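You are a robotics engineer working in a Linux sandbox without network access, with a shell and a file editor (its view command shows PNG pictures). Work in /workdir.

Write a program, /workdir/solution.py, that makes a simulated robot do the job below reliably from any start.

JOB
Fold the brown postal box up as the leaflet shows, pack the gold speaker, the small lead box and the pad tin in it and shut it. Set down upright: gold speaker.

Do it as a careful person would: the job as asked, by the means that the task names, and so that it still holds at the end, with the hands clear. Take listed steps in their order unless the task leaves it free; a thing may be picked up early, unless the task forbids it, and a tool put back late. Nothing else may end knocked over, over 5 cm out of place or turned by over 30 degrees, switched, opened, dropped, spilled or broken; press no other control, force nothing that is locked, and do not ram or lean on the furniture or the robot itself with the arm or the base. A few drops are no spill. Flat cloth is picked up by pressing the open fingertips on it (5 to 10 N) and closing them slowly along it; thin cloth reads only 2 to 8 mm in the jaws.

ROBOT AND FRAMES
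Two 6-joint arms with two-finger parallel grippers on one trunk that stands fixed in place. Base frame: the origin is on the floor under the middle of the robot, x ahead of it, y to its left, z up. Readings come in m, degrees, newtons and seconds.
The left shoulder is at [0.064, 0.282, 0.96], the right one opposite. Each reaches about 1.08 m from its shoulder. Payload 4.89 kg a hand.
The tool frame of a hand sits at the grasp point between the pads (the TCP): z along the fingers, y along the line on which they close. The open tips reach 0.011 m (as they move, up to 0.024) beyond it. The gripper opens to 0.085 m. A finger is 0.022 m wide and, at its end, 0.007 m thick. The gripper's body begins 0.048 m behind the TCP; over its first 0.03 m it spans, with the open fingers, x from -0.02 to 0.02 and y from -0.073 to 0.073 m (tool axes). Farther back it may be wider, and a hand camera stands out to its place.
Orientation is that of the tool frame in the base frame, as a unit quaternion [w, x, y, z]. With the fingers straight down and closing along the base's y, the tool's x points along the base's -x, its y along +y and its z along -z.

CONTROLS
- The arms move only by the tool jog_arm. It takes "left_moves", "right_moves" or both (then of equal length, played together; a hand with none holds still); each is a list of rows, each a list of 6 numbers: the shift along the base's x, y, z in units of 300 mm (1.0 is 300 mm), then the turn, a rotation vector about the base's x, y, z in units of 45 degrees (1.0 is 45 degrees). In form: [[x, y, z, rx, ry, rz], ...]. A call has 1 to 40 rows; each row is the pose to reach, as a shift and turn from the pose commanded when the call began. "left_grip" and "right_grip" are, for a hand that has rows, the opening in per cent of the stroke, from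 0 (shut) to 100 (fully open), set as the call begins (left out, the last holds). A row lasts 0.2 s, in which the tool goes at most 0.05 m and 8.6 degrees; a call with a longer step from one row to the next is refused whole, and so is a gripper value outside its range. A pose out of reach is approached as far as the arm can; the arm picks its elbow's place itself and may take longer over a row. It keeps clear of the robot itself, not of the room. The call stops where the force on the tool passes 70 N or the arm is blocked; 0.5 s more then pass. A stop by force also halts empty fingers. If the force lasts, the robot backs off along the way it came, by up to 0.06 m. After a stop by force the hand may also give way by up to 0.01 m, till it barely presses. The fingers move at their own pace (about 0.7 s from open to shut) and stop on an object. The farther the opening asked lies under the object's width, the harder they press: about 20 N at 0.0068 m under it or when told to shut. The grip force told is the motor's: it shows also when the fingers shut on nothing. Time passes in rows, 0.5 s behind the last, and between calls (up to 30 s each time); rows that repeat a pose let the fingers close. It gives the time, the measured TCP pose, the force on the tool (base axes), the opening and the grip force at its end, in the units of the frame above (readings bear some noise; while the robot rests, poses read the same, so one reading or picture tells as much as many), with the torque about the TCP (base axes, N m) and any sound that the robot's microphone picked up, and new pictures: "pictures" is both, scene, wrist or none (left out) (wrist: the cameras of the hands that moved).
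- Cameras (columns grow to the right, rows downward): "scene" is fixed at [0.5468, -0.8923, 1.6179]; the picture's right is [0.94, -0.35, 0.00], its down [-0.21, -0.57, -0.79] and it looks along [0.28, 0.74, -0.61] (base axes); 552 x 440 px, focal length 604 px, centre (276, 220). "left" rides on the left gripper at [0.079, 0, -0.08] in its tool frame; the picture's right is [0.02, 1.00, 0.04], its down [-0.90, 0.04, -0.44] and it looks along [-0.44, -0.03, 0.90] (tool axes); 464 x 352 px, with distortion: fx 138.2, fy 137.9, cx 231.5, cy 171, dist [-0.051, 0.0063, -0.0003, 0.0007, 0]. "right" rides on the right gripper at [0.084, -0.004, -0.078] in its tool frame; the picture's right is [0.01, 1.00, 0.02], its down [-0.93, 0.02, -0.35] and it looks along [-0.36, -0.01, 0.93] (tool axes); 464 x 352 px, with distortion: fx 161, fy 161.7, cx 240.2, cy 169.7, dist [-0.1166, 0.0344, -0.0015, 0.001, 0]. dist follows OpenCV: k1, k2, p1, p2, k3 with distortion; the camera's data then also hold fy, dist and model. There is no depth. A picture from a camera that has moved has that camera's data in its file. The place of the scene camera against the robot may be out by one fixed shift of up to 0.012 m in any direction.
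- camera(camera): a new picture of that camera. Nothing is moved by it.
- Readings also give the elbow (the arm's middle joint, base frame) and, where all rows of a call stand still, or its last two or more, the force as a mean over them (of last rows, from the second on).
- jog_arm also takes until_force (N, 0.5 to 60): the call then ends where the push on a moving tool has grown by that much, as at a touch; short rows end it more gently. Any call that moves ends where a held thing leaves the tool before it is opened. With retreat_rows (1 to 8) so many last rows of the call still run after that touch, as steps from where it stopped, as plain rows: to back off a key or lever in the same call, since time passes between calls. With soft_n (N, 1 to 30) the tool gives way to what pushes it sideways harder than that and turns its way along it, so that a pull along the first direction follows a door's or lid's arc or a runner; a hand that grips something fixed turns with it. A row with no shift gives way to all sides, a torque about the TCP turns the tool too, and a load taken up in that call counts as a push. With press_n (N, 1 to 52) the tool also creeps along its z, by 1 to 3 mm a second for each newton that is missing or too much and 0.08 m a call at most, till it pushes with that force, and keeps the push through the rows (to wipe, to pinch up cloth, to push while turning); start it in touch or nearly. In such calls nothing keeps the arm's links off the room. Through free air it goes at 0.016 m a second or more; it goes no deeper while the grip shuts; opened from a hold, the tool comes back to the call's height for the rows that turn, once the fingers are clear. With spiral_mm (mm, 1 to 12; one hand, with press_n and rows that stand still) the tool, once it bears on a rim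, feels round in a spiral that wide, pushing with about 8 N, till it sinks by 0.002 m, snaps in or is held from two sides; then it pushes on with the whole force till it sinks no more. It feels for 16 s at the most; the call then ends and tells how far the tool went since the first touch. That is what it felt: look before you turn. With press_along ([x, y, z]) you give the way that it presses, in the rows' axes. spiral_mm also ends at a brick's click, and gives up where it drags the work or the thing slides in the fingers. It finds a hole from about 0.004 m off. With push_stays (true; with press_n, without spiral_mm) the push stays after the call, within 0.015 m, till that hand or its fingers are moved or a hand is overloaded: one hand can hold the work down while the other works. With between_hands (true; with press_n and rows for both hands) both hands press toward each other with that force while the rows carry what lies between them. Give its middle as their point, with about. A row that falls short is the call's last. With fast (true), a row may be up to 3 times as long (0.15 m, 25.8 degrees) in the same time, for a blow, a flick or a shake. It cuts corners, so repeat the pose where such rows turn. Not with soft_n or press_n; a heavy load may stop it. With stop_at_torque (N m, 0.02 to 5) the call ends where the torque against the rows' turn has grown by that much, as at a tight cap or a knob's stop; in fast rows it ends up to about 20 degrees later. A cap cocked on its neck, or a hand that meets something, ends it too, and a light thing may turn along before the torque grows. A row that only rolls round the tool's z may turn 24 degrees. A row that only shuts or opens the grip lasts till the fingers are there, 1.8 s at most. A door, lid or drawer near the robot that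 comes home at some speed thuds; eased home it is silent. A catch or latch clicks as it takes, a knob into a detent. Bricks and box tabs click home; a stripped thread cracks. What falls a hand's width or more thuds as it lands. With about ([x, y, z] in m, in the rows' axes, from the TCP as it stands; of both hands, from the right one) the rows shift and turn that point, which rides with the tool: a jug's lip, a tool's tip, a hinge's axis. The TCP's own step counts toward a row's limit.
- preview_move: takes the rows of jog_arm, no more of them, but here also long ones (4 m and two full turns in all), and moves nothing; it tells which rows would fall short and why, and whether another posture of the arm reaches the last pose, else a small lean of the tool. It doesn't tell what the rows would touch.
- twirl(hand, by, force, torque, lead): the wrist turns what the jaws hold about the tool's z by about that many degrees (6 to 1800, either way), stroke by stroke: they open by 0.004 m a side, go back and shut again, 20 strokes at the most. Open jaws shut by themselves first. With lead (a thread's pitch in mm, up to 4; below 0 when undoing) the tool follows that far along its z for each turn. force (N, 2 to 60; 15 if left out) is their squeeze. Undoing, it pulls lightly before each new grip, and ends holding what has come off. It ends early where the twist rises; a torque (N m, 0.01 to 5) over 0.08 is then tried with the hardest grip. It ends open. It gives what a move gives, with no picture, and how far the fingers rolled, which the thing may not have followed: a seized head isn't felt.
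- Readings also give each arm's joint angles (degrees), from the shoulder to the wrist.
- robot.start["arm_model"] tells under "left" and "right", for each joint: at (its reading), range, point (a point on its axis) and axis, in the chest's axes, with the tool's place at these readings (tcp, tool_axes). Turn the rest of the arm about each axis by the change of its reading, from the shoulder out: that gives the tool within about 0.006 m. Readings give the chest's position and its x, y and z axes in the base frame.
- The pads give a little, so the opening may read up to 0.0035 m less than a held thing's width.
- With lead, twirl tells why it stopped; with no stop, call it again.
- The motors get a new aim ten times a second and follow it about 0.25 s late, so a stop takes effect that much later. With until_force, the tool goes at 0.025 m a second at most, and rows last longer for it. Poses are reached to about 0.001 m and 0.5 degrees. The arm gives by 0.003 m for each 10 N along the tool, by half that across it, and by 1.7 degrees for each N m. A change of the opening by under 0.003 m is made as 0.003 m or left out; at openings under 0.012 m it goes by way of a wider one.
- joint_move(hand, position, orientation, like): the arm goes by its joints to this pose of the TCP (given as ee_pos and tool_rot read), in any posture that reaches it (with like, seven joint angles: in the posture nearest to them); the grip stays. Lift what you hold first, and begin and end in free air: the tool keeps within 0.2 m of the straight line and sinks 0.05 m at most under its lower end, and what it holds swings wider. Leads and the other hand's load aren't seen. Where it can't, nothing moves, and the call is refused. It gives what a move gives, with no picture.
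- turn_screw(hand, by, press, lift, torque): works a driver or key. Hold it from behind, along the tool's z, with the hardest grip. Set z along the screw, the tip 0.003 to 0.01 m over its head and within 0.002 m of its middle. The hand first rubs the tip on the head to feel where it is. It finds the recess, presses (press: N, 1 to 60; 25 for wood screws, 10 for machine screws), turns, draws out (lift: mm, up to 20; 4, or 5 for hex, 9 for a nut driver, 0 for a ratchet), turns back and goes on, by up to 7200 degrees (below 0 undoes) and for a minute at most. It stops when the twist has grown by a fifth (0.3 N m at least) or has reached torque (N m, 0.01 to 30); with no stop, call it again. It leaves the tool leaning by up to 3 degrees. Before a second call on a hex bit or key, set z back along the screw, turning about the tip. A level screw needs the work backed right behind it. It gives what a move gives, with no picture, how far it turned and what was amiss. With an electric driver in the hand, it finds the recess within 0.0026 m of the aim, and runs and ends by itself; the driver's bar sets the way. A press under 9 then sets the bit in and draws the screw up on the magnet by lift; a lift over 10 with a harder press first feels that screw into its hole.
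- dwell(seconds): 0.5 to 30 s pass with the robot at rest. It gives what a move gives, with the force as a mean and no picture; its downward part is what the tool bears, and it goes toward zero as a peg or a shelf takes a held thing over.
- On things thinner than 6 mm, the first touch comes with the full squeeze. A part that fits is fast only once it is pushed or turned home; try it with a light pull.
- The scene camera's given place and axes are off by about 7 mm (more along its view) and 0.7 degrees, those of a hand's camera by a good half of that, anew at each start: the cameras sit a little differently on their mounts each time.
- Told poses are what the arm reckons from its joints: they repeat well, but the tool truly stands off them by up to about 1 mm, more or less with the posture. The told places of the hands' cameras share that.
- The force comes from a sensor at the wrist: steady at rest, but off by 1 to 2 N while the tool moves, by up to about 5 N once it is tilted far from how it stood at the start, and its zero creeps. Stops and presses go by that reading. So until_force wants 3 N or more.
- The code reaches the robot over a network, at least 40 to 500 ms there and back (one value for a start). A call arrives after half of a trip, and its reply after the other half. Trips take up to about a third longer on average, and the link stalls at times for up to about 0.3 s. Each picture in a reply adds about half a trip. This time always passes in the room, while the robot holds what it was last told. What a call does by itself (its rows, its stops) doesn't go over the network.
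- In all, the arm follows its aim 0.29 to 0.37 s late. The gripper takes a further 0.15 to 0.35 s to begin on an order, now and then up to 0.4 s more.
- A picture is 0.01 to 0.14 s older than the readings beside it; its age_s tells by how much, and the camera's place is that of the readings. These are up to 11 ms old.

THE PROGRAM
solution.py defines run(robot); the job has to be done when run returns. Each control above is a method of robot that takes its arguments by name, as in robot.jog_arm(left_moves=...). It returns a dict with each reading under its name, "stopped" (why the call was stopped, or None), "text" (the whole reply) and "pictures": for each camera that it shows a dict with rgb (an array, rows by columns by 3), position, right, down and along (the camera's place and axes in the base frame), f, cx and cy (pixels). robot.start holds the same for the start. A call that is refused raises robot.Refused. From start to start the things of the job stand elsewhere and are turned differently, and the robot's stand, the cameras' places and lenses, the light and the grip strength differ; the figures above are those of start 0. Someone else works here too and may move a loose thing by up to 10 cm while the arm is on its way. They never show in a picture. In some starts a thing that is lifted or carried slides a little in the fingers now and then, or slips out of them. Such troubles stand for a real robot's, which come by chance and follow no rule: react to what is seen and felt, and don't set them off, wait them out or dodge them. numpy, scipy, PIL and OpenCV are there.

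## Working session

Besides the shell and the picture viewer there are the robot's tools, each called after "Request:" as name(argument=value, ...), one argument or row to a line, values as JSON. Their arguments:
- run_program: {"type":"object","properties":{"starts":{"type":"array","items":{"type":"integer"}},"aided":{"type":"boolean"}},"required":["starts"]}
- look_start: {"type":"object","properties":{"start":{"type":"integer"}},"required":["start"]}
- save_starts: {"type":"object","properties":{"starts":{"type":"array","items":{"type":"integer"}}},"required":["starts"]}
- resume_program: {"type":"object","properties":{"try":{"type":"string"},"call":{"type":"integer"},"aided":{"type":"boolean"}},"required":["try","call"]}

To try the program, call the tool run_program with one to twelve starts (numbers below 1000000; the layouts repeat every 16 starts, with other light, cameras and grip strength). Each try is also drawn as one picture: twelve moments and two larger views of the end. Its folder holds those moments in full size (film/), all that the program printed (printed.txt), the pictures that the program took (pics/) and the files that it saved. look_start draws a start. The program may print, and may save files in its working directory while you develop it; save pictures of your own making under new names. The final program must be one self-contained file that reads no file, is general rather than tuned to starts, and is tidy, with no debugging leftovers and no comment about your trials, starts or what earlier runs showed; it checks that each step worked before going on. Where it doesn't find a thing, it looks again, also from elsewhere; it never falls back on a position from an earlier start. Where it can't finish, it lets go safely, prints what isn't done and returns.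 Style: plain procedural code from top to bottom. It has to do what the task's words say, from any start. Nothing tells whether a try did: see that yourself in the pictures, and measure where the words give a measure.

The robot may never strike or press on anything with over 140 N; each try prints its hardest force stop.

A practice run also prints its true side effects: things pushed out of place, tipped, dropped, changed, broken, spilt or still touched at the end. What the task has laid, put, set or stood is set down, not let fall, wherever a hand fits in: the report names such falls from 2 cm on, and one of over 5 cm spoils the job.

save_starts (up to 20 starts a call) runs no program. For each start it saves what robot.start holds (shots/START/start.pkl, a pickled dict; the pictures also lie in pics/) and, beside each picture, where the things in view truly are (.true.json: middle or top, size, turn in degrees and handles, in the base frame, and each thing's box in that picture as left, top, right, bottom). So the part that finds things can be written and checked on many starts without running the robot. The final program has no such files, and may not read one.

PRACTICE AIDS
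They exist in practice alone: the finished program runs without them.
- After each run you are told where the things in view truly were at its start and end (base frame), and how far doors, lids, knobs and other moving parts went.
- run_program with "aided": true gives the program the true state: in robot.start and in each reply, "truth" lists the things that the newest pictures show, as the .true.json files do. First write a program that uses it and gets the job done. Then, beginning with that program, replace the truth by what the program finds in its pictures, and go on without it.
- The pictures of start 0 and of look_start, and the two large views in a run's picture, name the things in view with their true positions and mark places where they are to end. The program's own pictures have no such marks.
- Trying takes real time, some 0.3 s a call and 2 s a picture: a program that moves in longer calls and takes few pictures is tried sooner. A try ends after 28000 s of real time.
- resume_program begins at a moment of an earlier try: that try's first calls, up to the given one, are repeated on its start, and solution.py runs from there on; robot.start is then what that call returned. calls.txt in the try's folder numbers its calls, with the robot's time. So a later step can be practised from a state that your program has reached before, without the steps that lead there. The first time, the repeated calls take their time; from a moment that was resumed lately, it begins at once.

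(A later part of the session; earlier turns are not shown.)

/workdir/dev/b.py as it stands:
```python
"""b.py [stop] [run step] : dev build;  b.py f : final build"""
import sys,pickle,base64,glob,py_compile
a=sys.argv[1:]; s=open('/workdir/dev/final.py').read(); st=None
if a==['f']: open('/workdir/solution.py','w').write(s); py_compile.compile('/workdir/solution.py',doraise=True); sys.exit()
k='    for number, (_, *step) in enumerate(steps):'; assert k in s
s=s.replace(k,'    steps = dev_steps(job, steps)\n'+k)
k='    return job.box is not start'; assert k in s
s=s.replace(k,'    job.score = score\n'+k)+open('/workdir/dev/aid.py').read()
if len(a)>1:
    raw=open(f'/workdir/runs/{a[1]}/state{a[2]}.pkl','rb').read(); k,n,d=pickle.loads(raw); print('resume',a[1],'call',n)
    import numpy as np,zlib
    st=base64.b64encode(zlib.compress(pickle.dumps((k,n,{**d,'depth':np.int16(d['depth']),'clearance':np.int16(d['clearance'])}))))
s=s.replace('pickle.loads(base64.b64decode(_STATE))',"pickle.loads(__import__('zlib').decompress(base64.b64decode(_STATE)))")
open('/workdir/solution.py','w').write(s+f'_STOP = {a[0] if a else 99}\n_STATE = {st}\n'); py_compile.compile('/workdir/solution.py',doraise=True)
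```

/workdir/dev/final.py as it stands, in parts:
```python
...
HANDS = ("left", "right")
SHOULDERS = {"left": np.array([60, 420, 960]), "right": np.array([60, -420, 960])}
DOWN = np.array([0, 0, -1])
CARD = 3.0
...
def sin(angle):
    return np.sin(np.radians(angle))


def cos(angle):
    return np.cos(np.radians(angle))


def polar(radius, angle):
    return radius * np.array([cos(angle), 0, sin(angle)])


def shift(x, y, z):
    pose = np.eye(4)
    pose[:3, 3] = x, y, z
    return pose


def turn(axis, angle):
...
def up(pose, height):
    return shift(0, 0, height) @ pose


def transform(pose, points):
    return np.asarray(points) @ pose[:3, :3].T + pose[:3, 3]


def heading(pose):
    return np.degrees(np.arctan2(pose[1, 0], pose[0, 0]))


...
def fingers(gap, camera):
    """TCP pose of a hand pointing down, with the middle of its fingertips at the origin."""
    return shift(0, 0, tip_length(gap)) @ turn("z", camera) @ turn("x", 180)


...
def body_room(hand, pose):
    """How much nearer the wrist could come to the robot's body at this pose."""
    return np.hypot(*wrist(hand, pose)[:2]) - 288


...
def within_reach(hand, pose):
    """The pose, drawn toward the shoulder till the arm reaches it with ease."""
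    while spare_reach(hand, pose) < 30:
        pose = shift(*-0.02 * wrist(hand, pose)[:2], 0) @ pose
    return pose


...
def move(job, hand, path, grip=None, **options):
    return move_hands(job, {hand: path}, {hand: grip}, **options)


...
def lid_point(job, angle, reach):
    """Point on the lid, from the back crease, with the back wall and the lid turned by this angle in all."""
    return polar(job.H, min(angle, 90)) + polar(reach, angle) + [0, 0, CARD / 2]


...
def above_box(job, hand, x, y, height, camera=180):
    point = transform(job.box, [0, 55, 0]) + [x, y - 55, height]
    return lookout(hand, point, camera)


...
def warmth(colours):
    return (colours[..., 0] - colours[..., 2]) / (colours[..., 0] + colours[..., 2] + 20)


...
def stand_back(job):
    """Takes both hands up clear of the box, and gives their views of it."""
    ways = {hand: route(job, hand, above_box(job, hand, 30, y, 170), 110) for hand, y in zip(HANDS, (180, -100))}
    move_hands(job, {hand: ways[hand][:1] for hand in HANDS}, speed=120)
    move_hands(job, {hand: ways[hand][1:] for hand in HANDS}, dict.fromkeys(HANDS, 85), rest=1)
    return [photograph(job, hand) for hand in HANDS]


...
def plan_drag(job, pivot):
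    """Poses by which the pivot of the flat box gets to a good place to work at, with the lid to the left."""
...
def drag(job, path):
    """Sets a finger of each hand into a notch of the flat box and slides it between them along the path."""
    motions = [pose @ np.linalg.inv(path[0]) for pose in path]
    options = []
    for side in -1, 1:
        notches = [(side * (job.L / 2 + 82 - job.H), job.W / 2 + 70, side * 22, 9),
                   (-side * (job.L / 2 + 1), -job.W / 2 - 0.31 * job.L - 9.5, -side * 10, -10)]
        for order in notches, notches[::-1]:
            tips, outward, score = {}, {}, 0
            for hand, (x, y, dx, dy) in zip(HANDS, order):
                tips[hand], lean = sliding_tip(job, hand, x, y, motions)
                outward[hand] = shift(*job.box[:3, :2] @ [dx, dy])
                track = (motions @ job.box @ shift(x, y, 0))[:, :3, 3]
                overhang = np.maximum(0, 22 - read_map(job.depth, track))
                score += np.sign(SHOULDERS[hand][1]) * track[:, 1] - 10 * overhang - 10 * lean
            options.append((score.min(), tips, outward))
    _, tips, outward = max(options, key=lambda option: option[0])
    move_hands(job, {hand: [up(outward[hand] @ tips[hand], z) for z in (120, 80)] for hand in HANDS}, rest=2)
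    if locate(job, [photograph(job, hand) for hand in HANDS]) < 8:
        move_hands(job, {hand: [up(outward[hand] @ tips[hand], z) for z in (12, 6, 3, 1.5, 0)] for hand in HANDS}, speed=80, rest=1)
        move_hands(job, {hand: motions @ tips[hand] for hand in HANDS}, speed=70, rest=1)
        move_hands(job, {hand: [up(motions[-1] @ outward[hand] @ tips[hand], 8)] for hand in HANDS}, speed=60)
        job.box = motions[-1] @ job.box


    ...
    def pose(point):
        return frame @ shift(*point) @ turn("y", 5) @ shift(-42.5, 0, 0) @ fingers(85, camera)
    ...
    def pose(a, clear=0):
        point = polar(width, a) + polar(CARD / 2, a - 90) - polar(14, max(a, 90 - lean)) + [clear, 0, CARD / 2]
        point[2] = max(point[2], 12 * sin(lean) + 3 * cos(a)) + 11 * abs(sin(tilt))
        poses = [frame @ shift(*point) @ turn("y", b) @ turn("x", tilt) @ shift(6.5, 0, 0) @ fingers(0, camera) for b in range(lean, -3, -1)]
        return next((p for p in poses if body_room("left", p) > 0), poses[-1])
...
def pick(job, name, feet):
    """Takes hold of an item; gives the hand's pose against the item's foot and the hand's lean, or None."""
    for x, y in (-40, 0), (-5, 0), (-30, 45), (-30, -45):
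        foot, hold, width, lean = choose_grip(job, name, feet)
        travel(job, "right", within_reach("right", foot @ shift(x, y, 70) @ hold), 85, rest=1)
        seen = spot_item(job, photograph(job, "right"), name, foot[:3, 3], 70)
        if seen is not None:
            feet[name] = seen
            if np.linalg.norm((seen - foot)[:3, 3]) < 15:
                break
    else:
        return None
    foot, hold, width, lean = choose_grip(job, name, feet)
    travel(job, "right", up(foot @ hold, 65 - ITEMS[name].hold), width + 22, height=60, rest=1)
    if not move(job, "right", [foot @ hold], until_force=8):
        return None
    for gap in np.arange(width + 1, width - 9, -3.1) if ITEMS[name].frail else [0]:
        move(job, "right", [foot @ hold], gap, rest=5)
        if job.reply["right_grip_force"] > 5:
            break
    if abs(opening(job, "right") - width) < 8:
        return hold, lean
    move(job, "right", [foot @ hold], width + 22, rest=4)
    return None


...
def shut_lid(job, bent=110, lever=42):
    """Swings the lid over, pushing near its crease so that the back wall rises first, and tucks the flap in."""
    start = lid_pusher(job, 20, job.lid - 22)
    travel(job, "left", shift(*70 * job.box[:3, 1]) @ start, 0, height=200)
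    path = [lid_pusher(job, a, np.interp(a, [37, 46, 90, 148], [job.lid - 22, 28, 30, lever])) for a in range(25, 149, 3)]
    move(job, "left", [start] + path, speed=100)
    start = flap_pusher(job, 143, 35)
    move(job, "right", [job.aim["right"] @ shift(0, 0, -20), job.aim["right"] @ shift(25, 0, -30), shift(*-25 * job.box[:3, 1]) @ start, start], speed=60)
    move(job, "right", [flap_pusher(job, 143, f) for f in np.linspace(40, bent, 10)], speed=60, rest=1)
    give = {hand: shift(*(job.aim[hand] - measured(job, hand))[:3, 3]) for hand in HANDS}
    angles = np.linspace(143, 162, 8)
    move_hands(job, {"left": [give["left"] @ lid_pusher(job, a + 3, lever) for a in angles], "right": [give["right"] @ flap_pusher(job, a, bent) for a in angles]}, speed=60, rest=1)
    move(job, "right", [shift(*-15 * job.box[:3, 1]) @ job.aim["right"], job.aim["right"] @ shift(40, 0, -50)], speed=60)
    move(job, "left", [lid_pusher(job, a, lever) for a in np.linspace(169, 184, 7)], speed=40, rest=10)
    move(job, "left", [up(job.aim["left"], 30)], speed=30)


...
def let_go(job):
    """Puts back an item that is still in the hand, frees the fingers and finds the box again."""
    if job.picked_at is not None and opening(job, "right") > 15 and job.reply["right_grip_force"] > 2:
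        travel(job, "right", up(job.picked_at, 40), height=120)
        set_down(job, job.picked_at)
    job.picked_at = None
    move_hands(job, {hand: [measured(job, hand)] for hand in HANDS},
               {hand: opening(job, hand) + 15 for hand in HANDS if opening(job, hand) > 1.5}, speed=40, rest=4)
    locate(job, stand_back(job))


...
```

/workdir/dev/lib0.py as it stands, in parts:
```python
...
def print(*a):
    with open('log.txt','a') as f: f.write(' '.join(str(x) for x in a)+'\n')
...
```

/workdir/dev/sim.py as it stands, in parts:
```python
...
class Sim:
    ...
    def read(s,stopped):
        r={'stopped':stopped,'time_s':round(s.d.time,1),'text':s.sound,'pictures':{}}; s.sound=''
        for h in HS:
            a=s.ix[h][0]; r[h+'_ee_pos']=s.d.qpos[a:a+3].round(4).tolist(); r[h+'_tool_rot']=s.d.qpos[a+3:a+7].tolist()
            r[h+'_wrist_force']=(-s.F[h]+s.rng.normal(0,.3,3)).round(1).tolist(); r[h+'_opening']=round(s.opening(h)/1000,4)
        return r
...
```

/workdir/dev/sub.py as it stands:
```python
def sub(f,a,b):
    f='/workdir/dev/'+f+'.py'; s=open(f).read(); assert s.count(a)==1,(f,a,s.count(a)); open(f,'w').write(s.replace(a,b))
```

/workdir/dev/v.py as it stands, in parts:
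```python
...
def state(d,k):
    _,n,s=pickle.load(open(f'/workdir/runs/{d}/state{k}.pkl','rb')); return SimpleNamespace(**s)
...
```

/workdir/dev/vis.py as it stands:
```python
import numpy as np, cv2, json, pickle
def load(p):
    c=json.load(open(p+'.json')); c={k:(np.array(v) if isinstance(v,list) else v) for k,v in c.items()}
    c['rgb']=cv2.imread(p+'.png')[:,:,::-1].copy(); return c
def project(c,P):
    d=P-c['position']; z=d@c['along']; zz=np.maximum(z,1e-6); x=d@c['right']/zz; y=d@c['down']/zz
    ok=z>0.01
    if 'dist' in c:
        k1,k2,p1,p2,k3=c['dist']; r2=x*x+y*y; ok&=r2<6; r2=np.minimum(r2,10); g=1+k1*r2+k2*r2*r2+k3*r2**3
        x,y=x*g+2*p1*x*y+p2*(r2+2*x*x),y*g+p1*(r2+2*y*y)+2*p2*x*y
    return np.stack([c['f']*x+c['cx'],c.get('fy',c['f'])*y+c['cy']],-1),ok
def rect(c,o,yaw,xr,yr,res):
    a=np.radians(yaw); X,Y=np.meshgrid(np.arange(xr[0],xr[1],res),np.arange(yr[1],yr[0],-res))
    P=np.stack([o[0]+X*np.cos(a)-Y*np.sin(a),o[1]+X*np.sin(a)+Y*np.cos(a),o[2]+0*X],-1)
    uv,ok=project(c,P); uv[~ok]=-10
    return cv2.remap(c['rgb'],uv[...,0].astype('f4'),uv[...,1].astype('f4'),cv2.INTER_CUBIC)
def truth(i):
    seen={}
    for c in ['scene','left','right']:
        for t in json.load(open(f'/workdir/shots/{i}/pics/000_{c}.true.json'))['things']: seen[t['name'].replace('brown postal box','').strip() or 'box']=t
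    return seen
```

View /workdir/tmp/a.png

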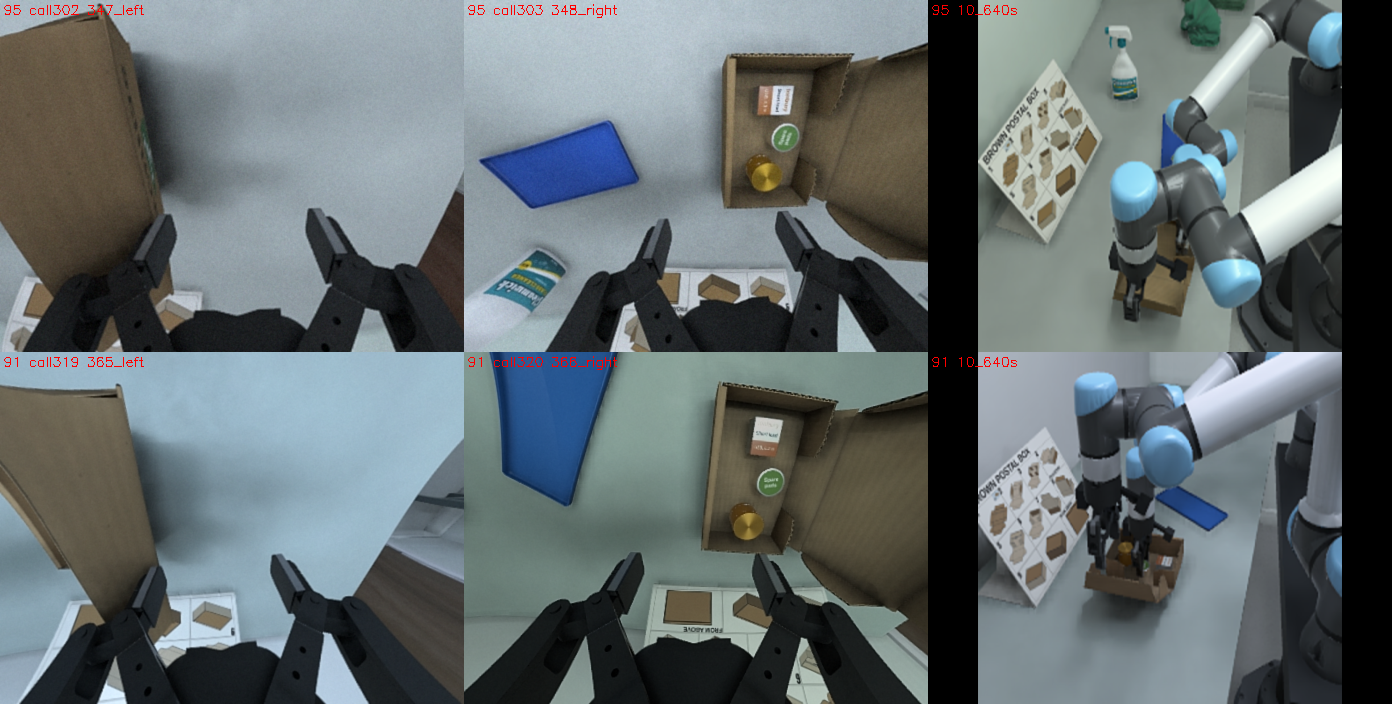

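```bash
cd /workdir && python3 - <<'E'
exec(open('/workdir/dev/v.py').read())
for s in 81,82,84,86,87,88,90,91,93,94,95:
    j=state(f'051_start{s}',11); print(s,round(j.lid),round(j.folds['back']),round(j.folds['lid']),end=' | ')
E
python3 dev/l.py 051_start86 9 9 | sed -E 's/#F [^#]*//g' | cut -c1-260; python3 dev/l.py 051_start93 7 8 | sed -E 's/#F [^#]*//g' | cut -c1-260;  python3 dev/l.py 051_start87 1 1 | sed -E 's/#F [^#]*//g' | cut -c1-200
```

```text
81 120 32 1 | 82 109 34 2 | 84 127 32 -2 | 86 126 26 12 | 87 131 27 -3 | 88 124 30 5 | 90 128 27 10 | 91 124 34 -2 | 93 129 34 -1 | 94 110 29 9 | 95 125 31 -1 | 
##### 051_start86
== 9 pack the small lead box call 266 #I G None #I B [534. -91. 744.] #I T [449. -68. 744.] #I B [535. -93. 744.]
273 pick 584.1 R; R o37.3; R o34.4; R o31.1; R o27.2; R o58.3
279 let_go 596.0 L [0,2,0] o85.1 R o73.3
280 stand_back 597.5 L R; L o85.1 R o85.1 #S 0.72 #d1
== 9 pack the small lead box call 283 AGAIN #I G None #I B [ 505. -104.  744.] #I T [449. -68. 744.] #I B [ 505. -105.  744.]
290 pick 612.9 R; R o37.3; R o36.0g5
293 travel 618.7 R LEFT
294 let_go 620.8 L o85.1 R o49.1
295 stand_back 621.6 L R; L o85.1 R o85.1 #S 0.72 #d0
== 9 pack the small lead box call 298 AGAIN #I G None #I B [ 508. -104.  744.] #I T [449. -68. 744.] #I B [ 506. -104.  744.]
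305 pick 637.0 R; R o37.3; R o35.6g5; R o35.3g21 #S 0.63 #d2
313 set_down 652.5 R
314 press 653.7 R [0,-1,4] e[0,0,3]
315 set_down 655.4 R o43.2; R
317 place 659.0 R o85.1 #I B [499. 262. 744.]

##### 051_start93
== 7 stand the box on its floor call 222
226 take_front 509.6 R [0,-1,2]; R o55.2; R o30.4; R o10.4; R; R o0.0; R o40.0 #S 0.69 #S 0.54 #d89
237 let_go 532.0 L o85.2 R o54.8
238 stand_back 533.0 L R; L o85.2 R o84.8 #S 0.70 #S 0.59 #d1
== 7 stand the box on its floor call 241 AGAIN
245 take_front 549.4 R; R o54.8; R o30.0; R o10.0; R [0,0,3]; R o9.6g30; R o40.4 #S 0.74 #S 0.58 #d1
== 8 pack the gold speaker call 255 #I G [ 514. -321.  737.] #I B [ 567. -265.  737.] #I T [ 577. -160.  737.] #I G [ 516. -324.  737.]
262 pick 581.5 R; R o46.4g30
265 travel 588.9 R e[-19,-116,5] heard: thud LEFT
266 let_go 591.1 L o85.2 R o22.8
267 stand_back 592.0 L R; L o85.2 R o85.2 #S 0.69 #d0
== 8 pack the gold speaker call 270 AGAIN #I G [574.  54. 737.] #I B [ 567. -265.  737.] #I T [ 577. -160.  737.] #I G [578.  59. 737.]
277 pick 607.5 R; R o46.4g29 #S 0.68 #d1
283 set_down 618.9 R
284 press 620.3 R [0,0,4] e[0,0,3]
285 set_down 622.0 R o54.8; R
287 place 625.0 R o85.2 #I G [612. 252. 737.]

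##### 051_start87
== 1 lay it ready call 21
22 drag 43.9 L R #S 0.50 #d0; L [-9,-1,38] e[0,0,14] R [1,1,2] e[-1,0,2]; L [4,20,35] e[4,6,11] R [-2,-1,3]; L [-5,21,38] e[1,6,11] R [-1,0,2]; L [5,-4,10] e[3,-1,4] R
29 stand_back 62.0 L R; L o85.2 R o85.2 #S 0.89 #d151
33 drag 69.8 L R #S 0.71 #d0; L [-1,-1,3] R [0,1,2] e[0,0,2]; L [2,-1,3] R; L R
39 stand_back 84.8 L R; L o85.2 R o85.2 #S 0.91 #d7
43 drag 91.5 L R #S 0.71 #d1; L [-1,-2,4] R [0,0,3] e[0,1,2]; L [-3,1,6] R [0,1,3]; L R
49 stand_back 107.0 L R; L o85.2 R o85.2 #S 0.97 #d7
```

```bash
cd /workdir && ls runs/051_start87/film | tr '\n' ' '; python3 dev/p.py 3 1 51_87:23 31 f1; cat > tmp/t.py <<'E'
exec(open('/workdir/dev/v.py').read())
job=state('051_start87',1)
path = plan_drag(job, job.box @ shift(0, 55, 0)); askew=abs(heading(job.box))
path=[pose for pose in path if abs(heading(pose)) >= askew * (1 - 1 / (1 + askew // 90))]
def move_hands(job,paths,*a,**k):
    for h,p in paths.items():
        q=p[-1]; print(h,q[:3,3].round(),q[:3,2].round(2),round(heading(q)),'fingers',transform(q,[0,44,11]).round(),transform(q,[0,-44,11]).round(),round(body_room(h,q)))
locate=lambda *a:0; photograph=lambda *a:0
print(job.box[:3,3]); drag(job,path)
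E
python3 tmp/t.py
```

```text
00_0s.png 01_31s.png 02_62s.png 03_111s.png 04_148s.png 05_190s.png 06_244s.png 07_309s.png 08_387s.png 09_540s.png 10_665s.png 11_784s.png [566.92 204.56 732.51]
left [575. 365. 825.] [-0.07 -0.02 -1.  ] 110 fingers [616. 380. 811.] [533. 350. 817.] 245
right [530.  32. 825.] [ 0.07  0.02 -1.  ] 110 fingers [572.  47. 817.] [490.  17. 811.] 349
left [575. 365. 745.] [-0.07 -0.02 -1.  ] 110 fingers [616. 380. 731.] [533. 350. 737.] 245
right [530.  32. 745.] [ 0.07  0.02 -1.  ] 110 fingers [572.  47. 737.] [490.  17. 731.] 349
left [361. 263. 745.] [ 0.01 -0.07 -1.  ] -170 fingers [353. 306. 731.] [369. 219. 737.] 41
right [657. 189. 745.] [-0.01  0.07 -1.  ] -170 fingers [649. 233. 737.] [664. 147. 731.] 555
left [349. 271. 753.] [ 0.01 -0.07 -1.  ] -170 fingers [342. 314. 739.] [357. 228. 745.] 27
right [669. 169. 753.] [-0.01  0.07 -1.  ] -170 fingers [662. 213. 745.] [677. 127. 739.] 550
```

View /workdir/tmp/a.png

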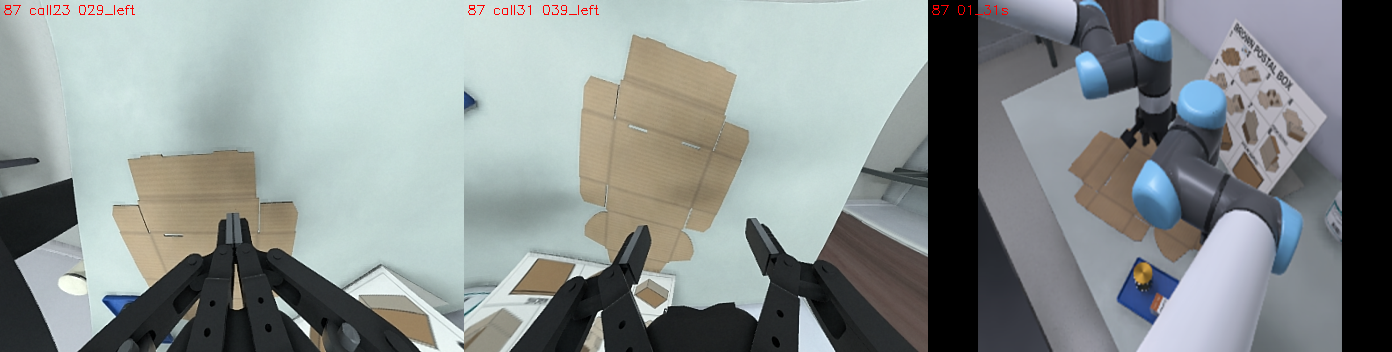

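```bash
cd /workdir && python3 - <<'E'
import sys; sys.path.insert(0,'/workdir/dev')
from sub import sub
f='final'
sub(f,"for z in (120, 80)] for hand in HANDS}, rest=2)","for z in (120, 80)] for hand in HANDS}, OPEN, rest=2)")
s=open('dev/final.py').read().replace('dict.fromkeys(HANDS, 85)','OPEN').replace('DOWN = np','OPEN = {"left": 85, "right": 85}\nDOWN = np'); open('dev/final.py','w').write(s)
sub(f,'job.reply["right_grip_force"] > 5:','job.reply["right_grip_force"] > 12:')
sub(f,"polar(job.H, min(angle, 90))",'polar(job.H, np.clip(angle - job.folds["lid"], 20, 90))')
sub(f,"[37, 46, 90, 148], [job.lid - 22, 28, 30, lever]","[49, 61, 90, 148], [job.lid - 22, 30, 30, lever]")
sub(f,"above_box(job, hand, 30, y, 170), 110) for hand, y in zip(HANDS, (180, -100))","above_box(job, hand, 30, y, 235), 235) for hand, y in zip(HANDS, (220, -100))")
sub(f,"""speed=40, rest=4)
    locate(job, stand_back(job))""","""speed=40, rest=4)
    move_hands(job, {hand: [within_reach(hand, job.aim[hand] @ shift(0, 0, -80))] for hand in HANDS}, speed=100)
    locate(job, stand_back(job))""")
E
python3 dev/b.py 99 051_start91 11
```

```text
resume 051_start91 call 308
```

Request:
resume_program(
  try="051_start91",
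  call=308,
  aided=true,
)

```text
start 91: the program ran to its end; ended at 690 s after 18 calls; force stops 0; side effects: none; picture: runs/052_start91/film.png
truly, at the start (base frame, m): brown postal box middle [0.488, 0.158, 0.738], turned -129.0 degrees; gold speaker middle [0.538, -0.166, 0.764], turned -14.0 degrees; brown postal box inside top [0.489, 0.157, 0.739], turned -129.0 degrees; small lead box middle [0.479, -0.152, 0.755], turned 77.0 degrees; pad tin middle [0.415, -0.103, 0.752], turned 130.0 degrees; spray bottle middle [0.61, -0.425, 0.871], turned -81.0 degrees; brown postal box left side middle [0.571, 0.262, 0.738], turned to 0.0 degrees (shut 90.0, open 0.0); brown postal box left front ear middle [0.496, 0.322, 0.738], turned to -0.0 degrees (shut 90.0, open 0.0); brown postal box left back ear middle [0.644, 0.204, 0.738], turned to 0.0 degrees (shut 90.0, open 0.0); brown postal box front wall middle [0.412, 0.218, 0.738], turned to -0.0 degrees (shut 90.0, open 0.0); brown postal box back wall middle [0.563, 0.098, 0.738], turned to -0.0 degrees (shut 90.0, open 0.0); brown postal box wall top middle [0.387, 0.239, 0.738], turned to 0.0 degrees (shut 90.0, open 0.0); brown postal box left lid wing middle [0.712, 0.134, 0.738], turned to 0.0 degrees (shut 90.0, open 0.0); brown postal box inner wall middle [0.362, 0.259, 0.738], turned to 0.0 degrees (shut 90.0, open 0.0); order tray middle [0.476, -0.136, 0.742], turned -123.0 degrees; brown postal box lid middle [0.635, 0.041, 0.738], turned to -0.0 degrees (shut 90.0, open 0.0)
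truly, at the end (base frame, m): brown postal box wall top middle [0.566, 0.114, 0.796], turned to 90.3 degrees (shut 90.0, open 0.0); brown postal box lid middle [0.569, 0.185, 0.793], turned to 94.5 degrees (shut 90.0, open 0.0); brown postal box front wall middle [0.566, 0.111, 0.767], turned to 89.5 degrees (shut 90.0, open 0.0); brown postal box inner wall middle [0.566, 0.118, 0.767], turned to 89.0 degrees (shut 90.0, open 0.0); brown postal box lid flap middle [0.566, 0.123, 0.766], turned to 85.4 degrees (shut 90.0, open 0.0); brown postal box right side middle [0.673, 0.173, 0.767], turned to 89.7 degrees (shut 90.0, open 0.0); brown postal box back wall middle [0.572, 0.246, 0.767], turned to 88.0 degrees (shut 90.0, open 0.0); brown postal box left lid wing middle [0.472, 0.188, 0.772], turned to 95.9 degrees (shut 90.0, open 0.0); brown postal box left side middle [0.465, 0.183, 0.767], turned to 89.7 degrees (shut 90.0, open 0.0); order tray middle [0.476, -0.136, 0.742], turned -123.0 degrees; postal box leaflet middle [0.917, 0.176, 0.869], turned -93.0 degrees
truly, parts that move: brown postal box left side turns from 90 (shut) to 0 (open) degrees: 0 at the start, 0 to 158.5 on the way, 89.7 at the end; brown postal box left front ear turns from 90 (shut) to 0 (open) degrees: -0 at the start, -69.7 to 152.5 on the way, 89.6 at the end; brown postal box left back ear turns from 90 (shut) to 0 (open) degrees: 0 at the start, -69.7 to 151.9 on the way, 89.5 at the end; brown postal box front wall turns from 90 (shut) to 0 (open) degrees: -0 at the start, -0.7 to 90.4 on the way, 89.5 at the end; brown postal box back wall turns from 90 (shut) to 0 (open) degrees: -0 at the start, -0.9 to 90.5 on the way, 88 at the end; brown postal box wall top turns from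 90 (shut) to 0 (open) degrees: 0 at the start, -0.6 to 94.5 on the way, 90.3 at the end; brown postal box left lid wing turns from 90 (shut) to 0 (open) degrees: 0 at the start, 0 to 172 on the way, 95.9 at the end; brown postal box inner wall turns from 90 (shut) to 0 (open) degrees: 0 at the start, 0 to 109.8 on the way, 89 at the end
```

```bash
cd /workdir && python3 dev/l.py 052 | cut -c1-260; python3 dev/b.py 99 043_start57 11
```

```text
##### 052_start91
== 11 shut the lid call 308
310 press 649.2 R [-3,-2,14] e[1,0,5] > [1,1,-1,-0.5] nfe90 t90 f90 i89 ns90 rfe90 nbe85 flap51 rs90 b32 rbe85 #F 244 [-0,0,-1,-1.0] 83,83,91,87,83,90,89,94,90,49,31,1,94,98 #S 0.81 #d2
315 shut_lid 664.8 L [4,7,2] e[0,3,1]; L [2,4,2]; R e[0,0,-2]; R [-1,-3,2] e[0,-2,-1]; L [2,4,4] R [-1,-4,2]; R; L [-2,0,4]; L
323 stand_back 686.1 L R; L o84.8 R o85.1 > [-1,1,-1,0.0] l94 flap85 rw96 b88 nw96 #R lid 90 #R back 95
resume 043_start57 call 324
```

Request:
resume_program(
  try="043_start57",
  call=324,
  aided=true,
)

```text
start 57: the program ran to its end; ended at 700 s after 19 calls; force stops 0; side effects: none; picture: runs/053_start57/film.png
truly, at the start (base frame, m): brown postal box middle [0.786, 0.165, 0.739], turned -10.0 degrees; gold speaker middle [0.879, -0.179, 0.767], turned -98.0 degrees; brown postal box inside top [0.786, 0.166, 0.741], turned -10.0 degrees; small lead box middle [0.933, -0.116, 0.757], turned -118.0 degrees; pad tin middle [0.983, -0.053, 0.753], turned 111.0 degrees; brown postal box left side middle [0.66, 0.186, 0.739], turned to -0.0 degrees (shut 90.0, open 0.0); brown postal box left front ear middle [0.645, 0.095, 0.739], turned to -0.0 degrees (shut 90.0, open 0.0); brown postal box left back ear middle [0.676,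 0.276, 0.739], turned to 0.0 degrees (shut 90.0, open 0.0); spray bottle middle [0.828, -0.432, 0.873], turned -143.0 degrees; brown postal box front wall middle [0.77, 0.071, 0.739], turned to -0.0 degrees (shut 90.0, open 0.0); brown postal box left lid wing middle [0.704, 0.369, 0.739], turned to 0.0 degrees (shut 90.0, open 0.0); brown postal box wall top middle [0.765, 0.039, 0.739], turned to 0.0 degrees (shut 90.0, open 0.0); brown postal box back wall middle [0.802, 0.258, 0.739], turned to -0.0 degrees (shut 90.0, open 0.0); brown postal box inner wall middle [0.759, 0.007, 0.739], turned to 0.0 degrees (shut 90.0, open 0.0); brown postal box lid middle [0.817, 0.347, 0.739], turned to -0.0 degrees (shut 90.0, open 0.0); order tray middle [0.939, -0.14, 0.744], turned 142.0 degrees
truly, at the end (base frame, m): brown postal box wall top middle [0.726, 0.075, 0.799], turned to 77.8 degrees (shut 90.0, open 0.0); brown postal box lid middle [0.726, 0.144, 0.798], turned to 92.2 degrees (shut 90.0, open 0.0); brown postal box lid flap middle [0.726, 0.083, 0.773], turned to 87.6 degrees (shut 90.0, open 0.0); brown postal box inner wall middle [0.726, 0.078, 0.77], turned to 101.4 degrees (shut 90.0, open 0.0); brown postal box front wall middle [0.726, 0.071, 0.769], turned to 89.6 degrees (shut 90.0, open 0.0); brown postal box right side middle [0.825, 0.137, 0.769], turned to 89.3 degrees (shut 90.0, open 0.0); brown postal box left lid wing middle [0.634, 0.141, 0.777], turned to 94.8 degrees (shut 90.0, open 0.0); brown postal box back wall middle [0.726, 0.204, 0.769], turned to 87.9 degrees (shut 90.0, open 0.0); brown postal box left side middle [0.628, 0.137, 0.769], turned to 89.3 degrees (shut 90.0, open 0.0); order tray middle [0.939, -0.14, 0.744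], turned 141.0 degrees
truly, parts that move: brown postal box left side turns from 90 (shut) to 0 (open) degrees: -0 at the start, -0 to 89.3 on the way, 89.3 at the end; brown postal box left front ear turns from 90 (shut) to 0 (open) degrees: -0 at the start, -0 to 90.4 on the way, 89.6 at the end; brown postal box left back ear turns from 90 (shut) to 0 (open) degrees: 0 at the start, 0 to 90 on the way, 89.8 at the end; brown postal box front wall turns from 90 (shut) to 0 (open) degrees: -0 at the start, -0 to 90 on the way, 89.6 at the end; brown postal box left lid wing turns from 90 (shut) to 0 (open) degrees: 0 at the start, 0 to 95.9 on the way, 94.8 at the end; brown postal box wall top turns from 90 (shut) to 0 (open) degrees: 0 at the start, 0 to 81.5 on the way, 77.8 at the end; brown postal box back wall turns from 90 (shut) to 0 (open) degrees: -0 at the start, -0 to 90.4 on the way, 87.9 at the end; brown postal box inner wall turns from 90 (shut) to 0 (open) degrees: 0 at the start, 0 to 101.6 on the way, 101.4 at the end
```

```bash
cd /workdir; python3 dev/l.py 053 | cut -c1-260; python3 dev/b.py f && python3 dev/lint.py; awk 'length>135 {print FILENAME": "FNR": "length}' solution.py | tr '\n' ' '; ls runs | tail -2
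```

```text
##### 053_start57
== 11 shut the lid call 324
327 press 659.1 R [-5,-1,15] e[1,0,6] > [-0,-0,-1,0.4] nfe90 t81 f90 i98 ns89 nbe81 flap51 rs89 b22 rbe81 nw96 #F 210 [-1,2,-1,0.0] 89,85,92,71,84,89,87,91,90,52,22,19,95,98 #S 0.76 #d3
332 shut_lid 674.6 L e[0,1,2]; L [0,2,1] e[0,0,2]; R; R [-1,-4,1]; L [0,3,7] e[0,0,4] R [-1,-3,9] e[1,-1,3]; R e[0,0,-2]; L [1,-1,4] e[0,-1,3]; L
340 stand_back 695.9 L R e[0,0,-2]; L o84.9 R o84.9 > [-1,2,-1,0.0] t78 l92 flap88 i101 rw95 b88 rbe90 #R lid 90 #R back 95
unused: ['run']
solution.py: 299: 142 solution.py: 413: 141 solution.py: 539: 136 solution.py: 720: 139 solution.py: 758: 141 solution.py: 932: 141 solution.py: 941: 159 solution.py: 1107: 154 solution.py: 1111: 181 052_start91
053_start57
```

```bash
cd /workdir && python3 - <<'E'
import sys; sys.path.insert(0,'/workdir/dev')
from sub import sub
f='final'
sub(f,"""    rise *= (warmth(inside) - warmth(outside) > 0.08) & (outside[..., 2] > 1.15 * inside[..., 2]) & (inside[..., 0] > 0.25 * outside[..., 0])
""","""    rise *= warmth(inside) - warmth(outside) > 0.08
    rise *= (outside[..., 2] > 1.15 * inside[..., 2]) & (inside[..., 0] > 0.25 * outside[..., 0])
""")
sub(f,"""    spread = np.r_[15, 15, height_doubt, 5, (height_doubt > 0) * np.array([15, 15, 5] + [3, 3, 4, .4, .4, .4] * 2), [12] * len(loose)]
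""","""    size_and_mounts = (height_doubt > 0) * np.array([15, 15, 5] + [3, 3, 4, .4, .4, .4] * 2)
    spread = np.r_[15, 15, height_doubt, 5, size_and_mounts, [12] * len(loose)]
""")
sub(f,"""    arc = [shift(*job.box[:3, 1] * radius * (cos(a) - 1)) @ up(pose, 6 + radius * sin(a)) for a in np.linspace(raised, 0, 1 + raised // 6)]
""","""    arc = [shift(*job.box[:3, 1] * radius * (cos(a) - 1)) @ up(pose, 6 + radius * sin(a))
           for a in np.linspace(raised, 0, 1 + raised // 6)]
""")
sub(f,"""@ fingers(0, camera) for b in range(lean, -3, -1)]""","""@ fingers(0, camera)
                 for b in range(lean, -3, -1)]""")
sub(f,"""        return frame @ shift(*polar(radius, angle)) @ shift(0, 0, CARD / 2) @ turn("y", lean) @ shift(0, 0, job.flap - 22) @ fingers(gap, 90)
""","""        crease = frame @ shift(*polar(radius, angle)) @ shift(0, 0, CARD / 2)
        return crease @ turn("y", lean) @ shift(0, 0, job.flap - 22) @ fingers(gap, 90)
""")
sub(f,"""    move(job, "left", [pose(radius, a, np.interp(a, [35, 97], [0, 10])) for a in np.linspace(97, 40, 12)] + [pose(span, 36, 0), pose(span, 36, 25)], speed=100)
""","""    back = [pose(radius, a, np.interp(a, [35, 97], [0, 10])) for a in np.linspace(97, 40, 12)]
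    move(job, "left", back + [pose(span, 36, 0), pose(span, 36, 25)], speed=100)
""")
sub(f,"""    move(job, "right", [job.aim["right"] @ shift(0, 0, -20), job.aim["right"] @ shift(25, 0, -30), shift(*-25 * job.box[:3, 1]) @ start, start], speed=60)
""","""    off_rim = [job.aim["right"] @ shift(0, 0, -20), job.aim["right"] @ shift(25, 0, -30)]
    move(job, "right", off_rim + [shift(*-25 * job.box[:3, 1]) @ start, start], speed=60)
""")
sub(f,"""for a in angles], "right": [give""","""for a in angles],
                     "right": [give""")
E
python3 dev/b.py f && python3 dev/lint.py; cp dev/final.py old2/final_054.py
```

```text
unused: ['run']
```

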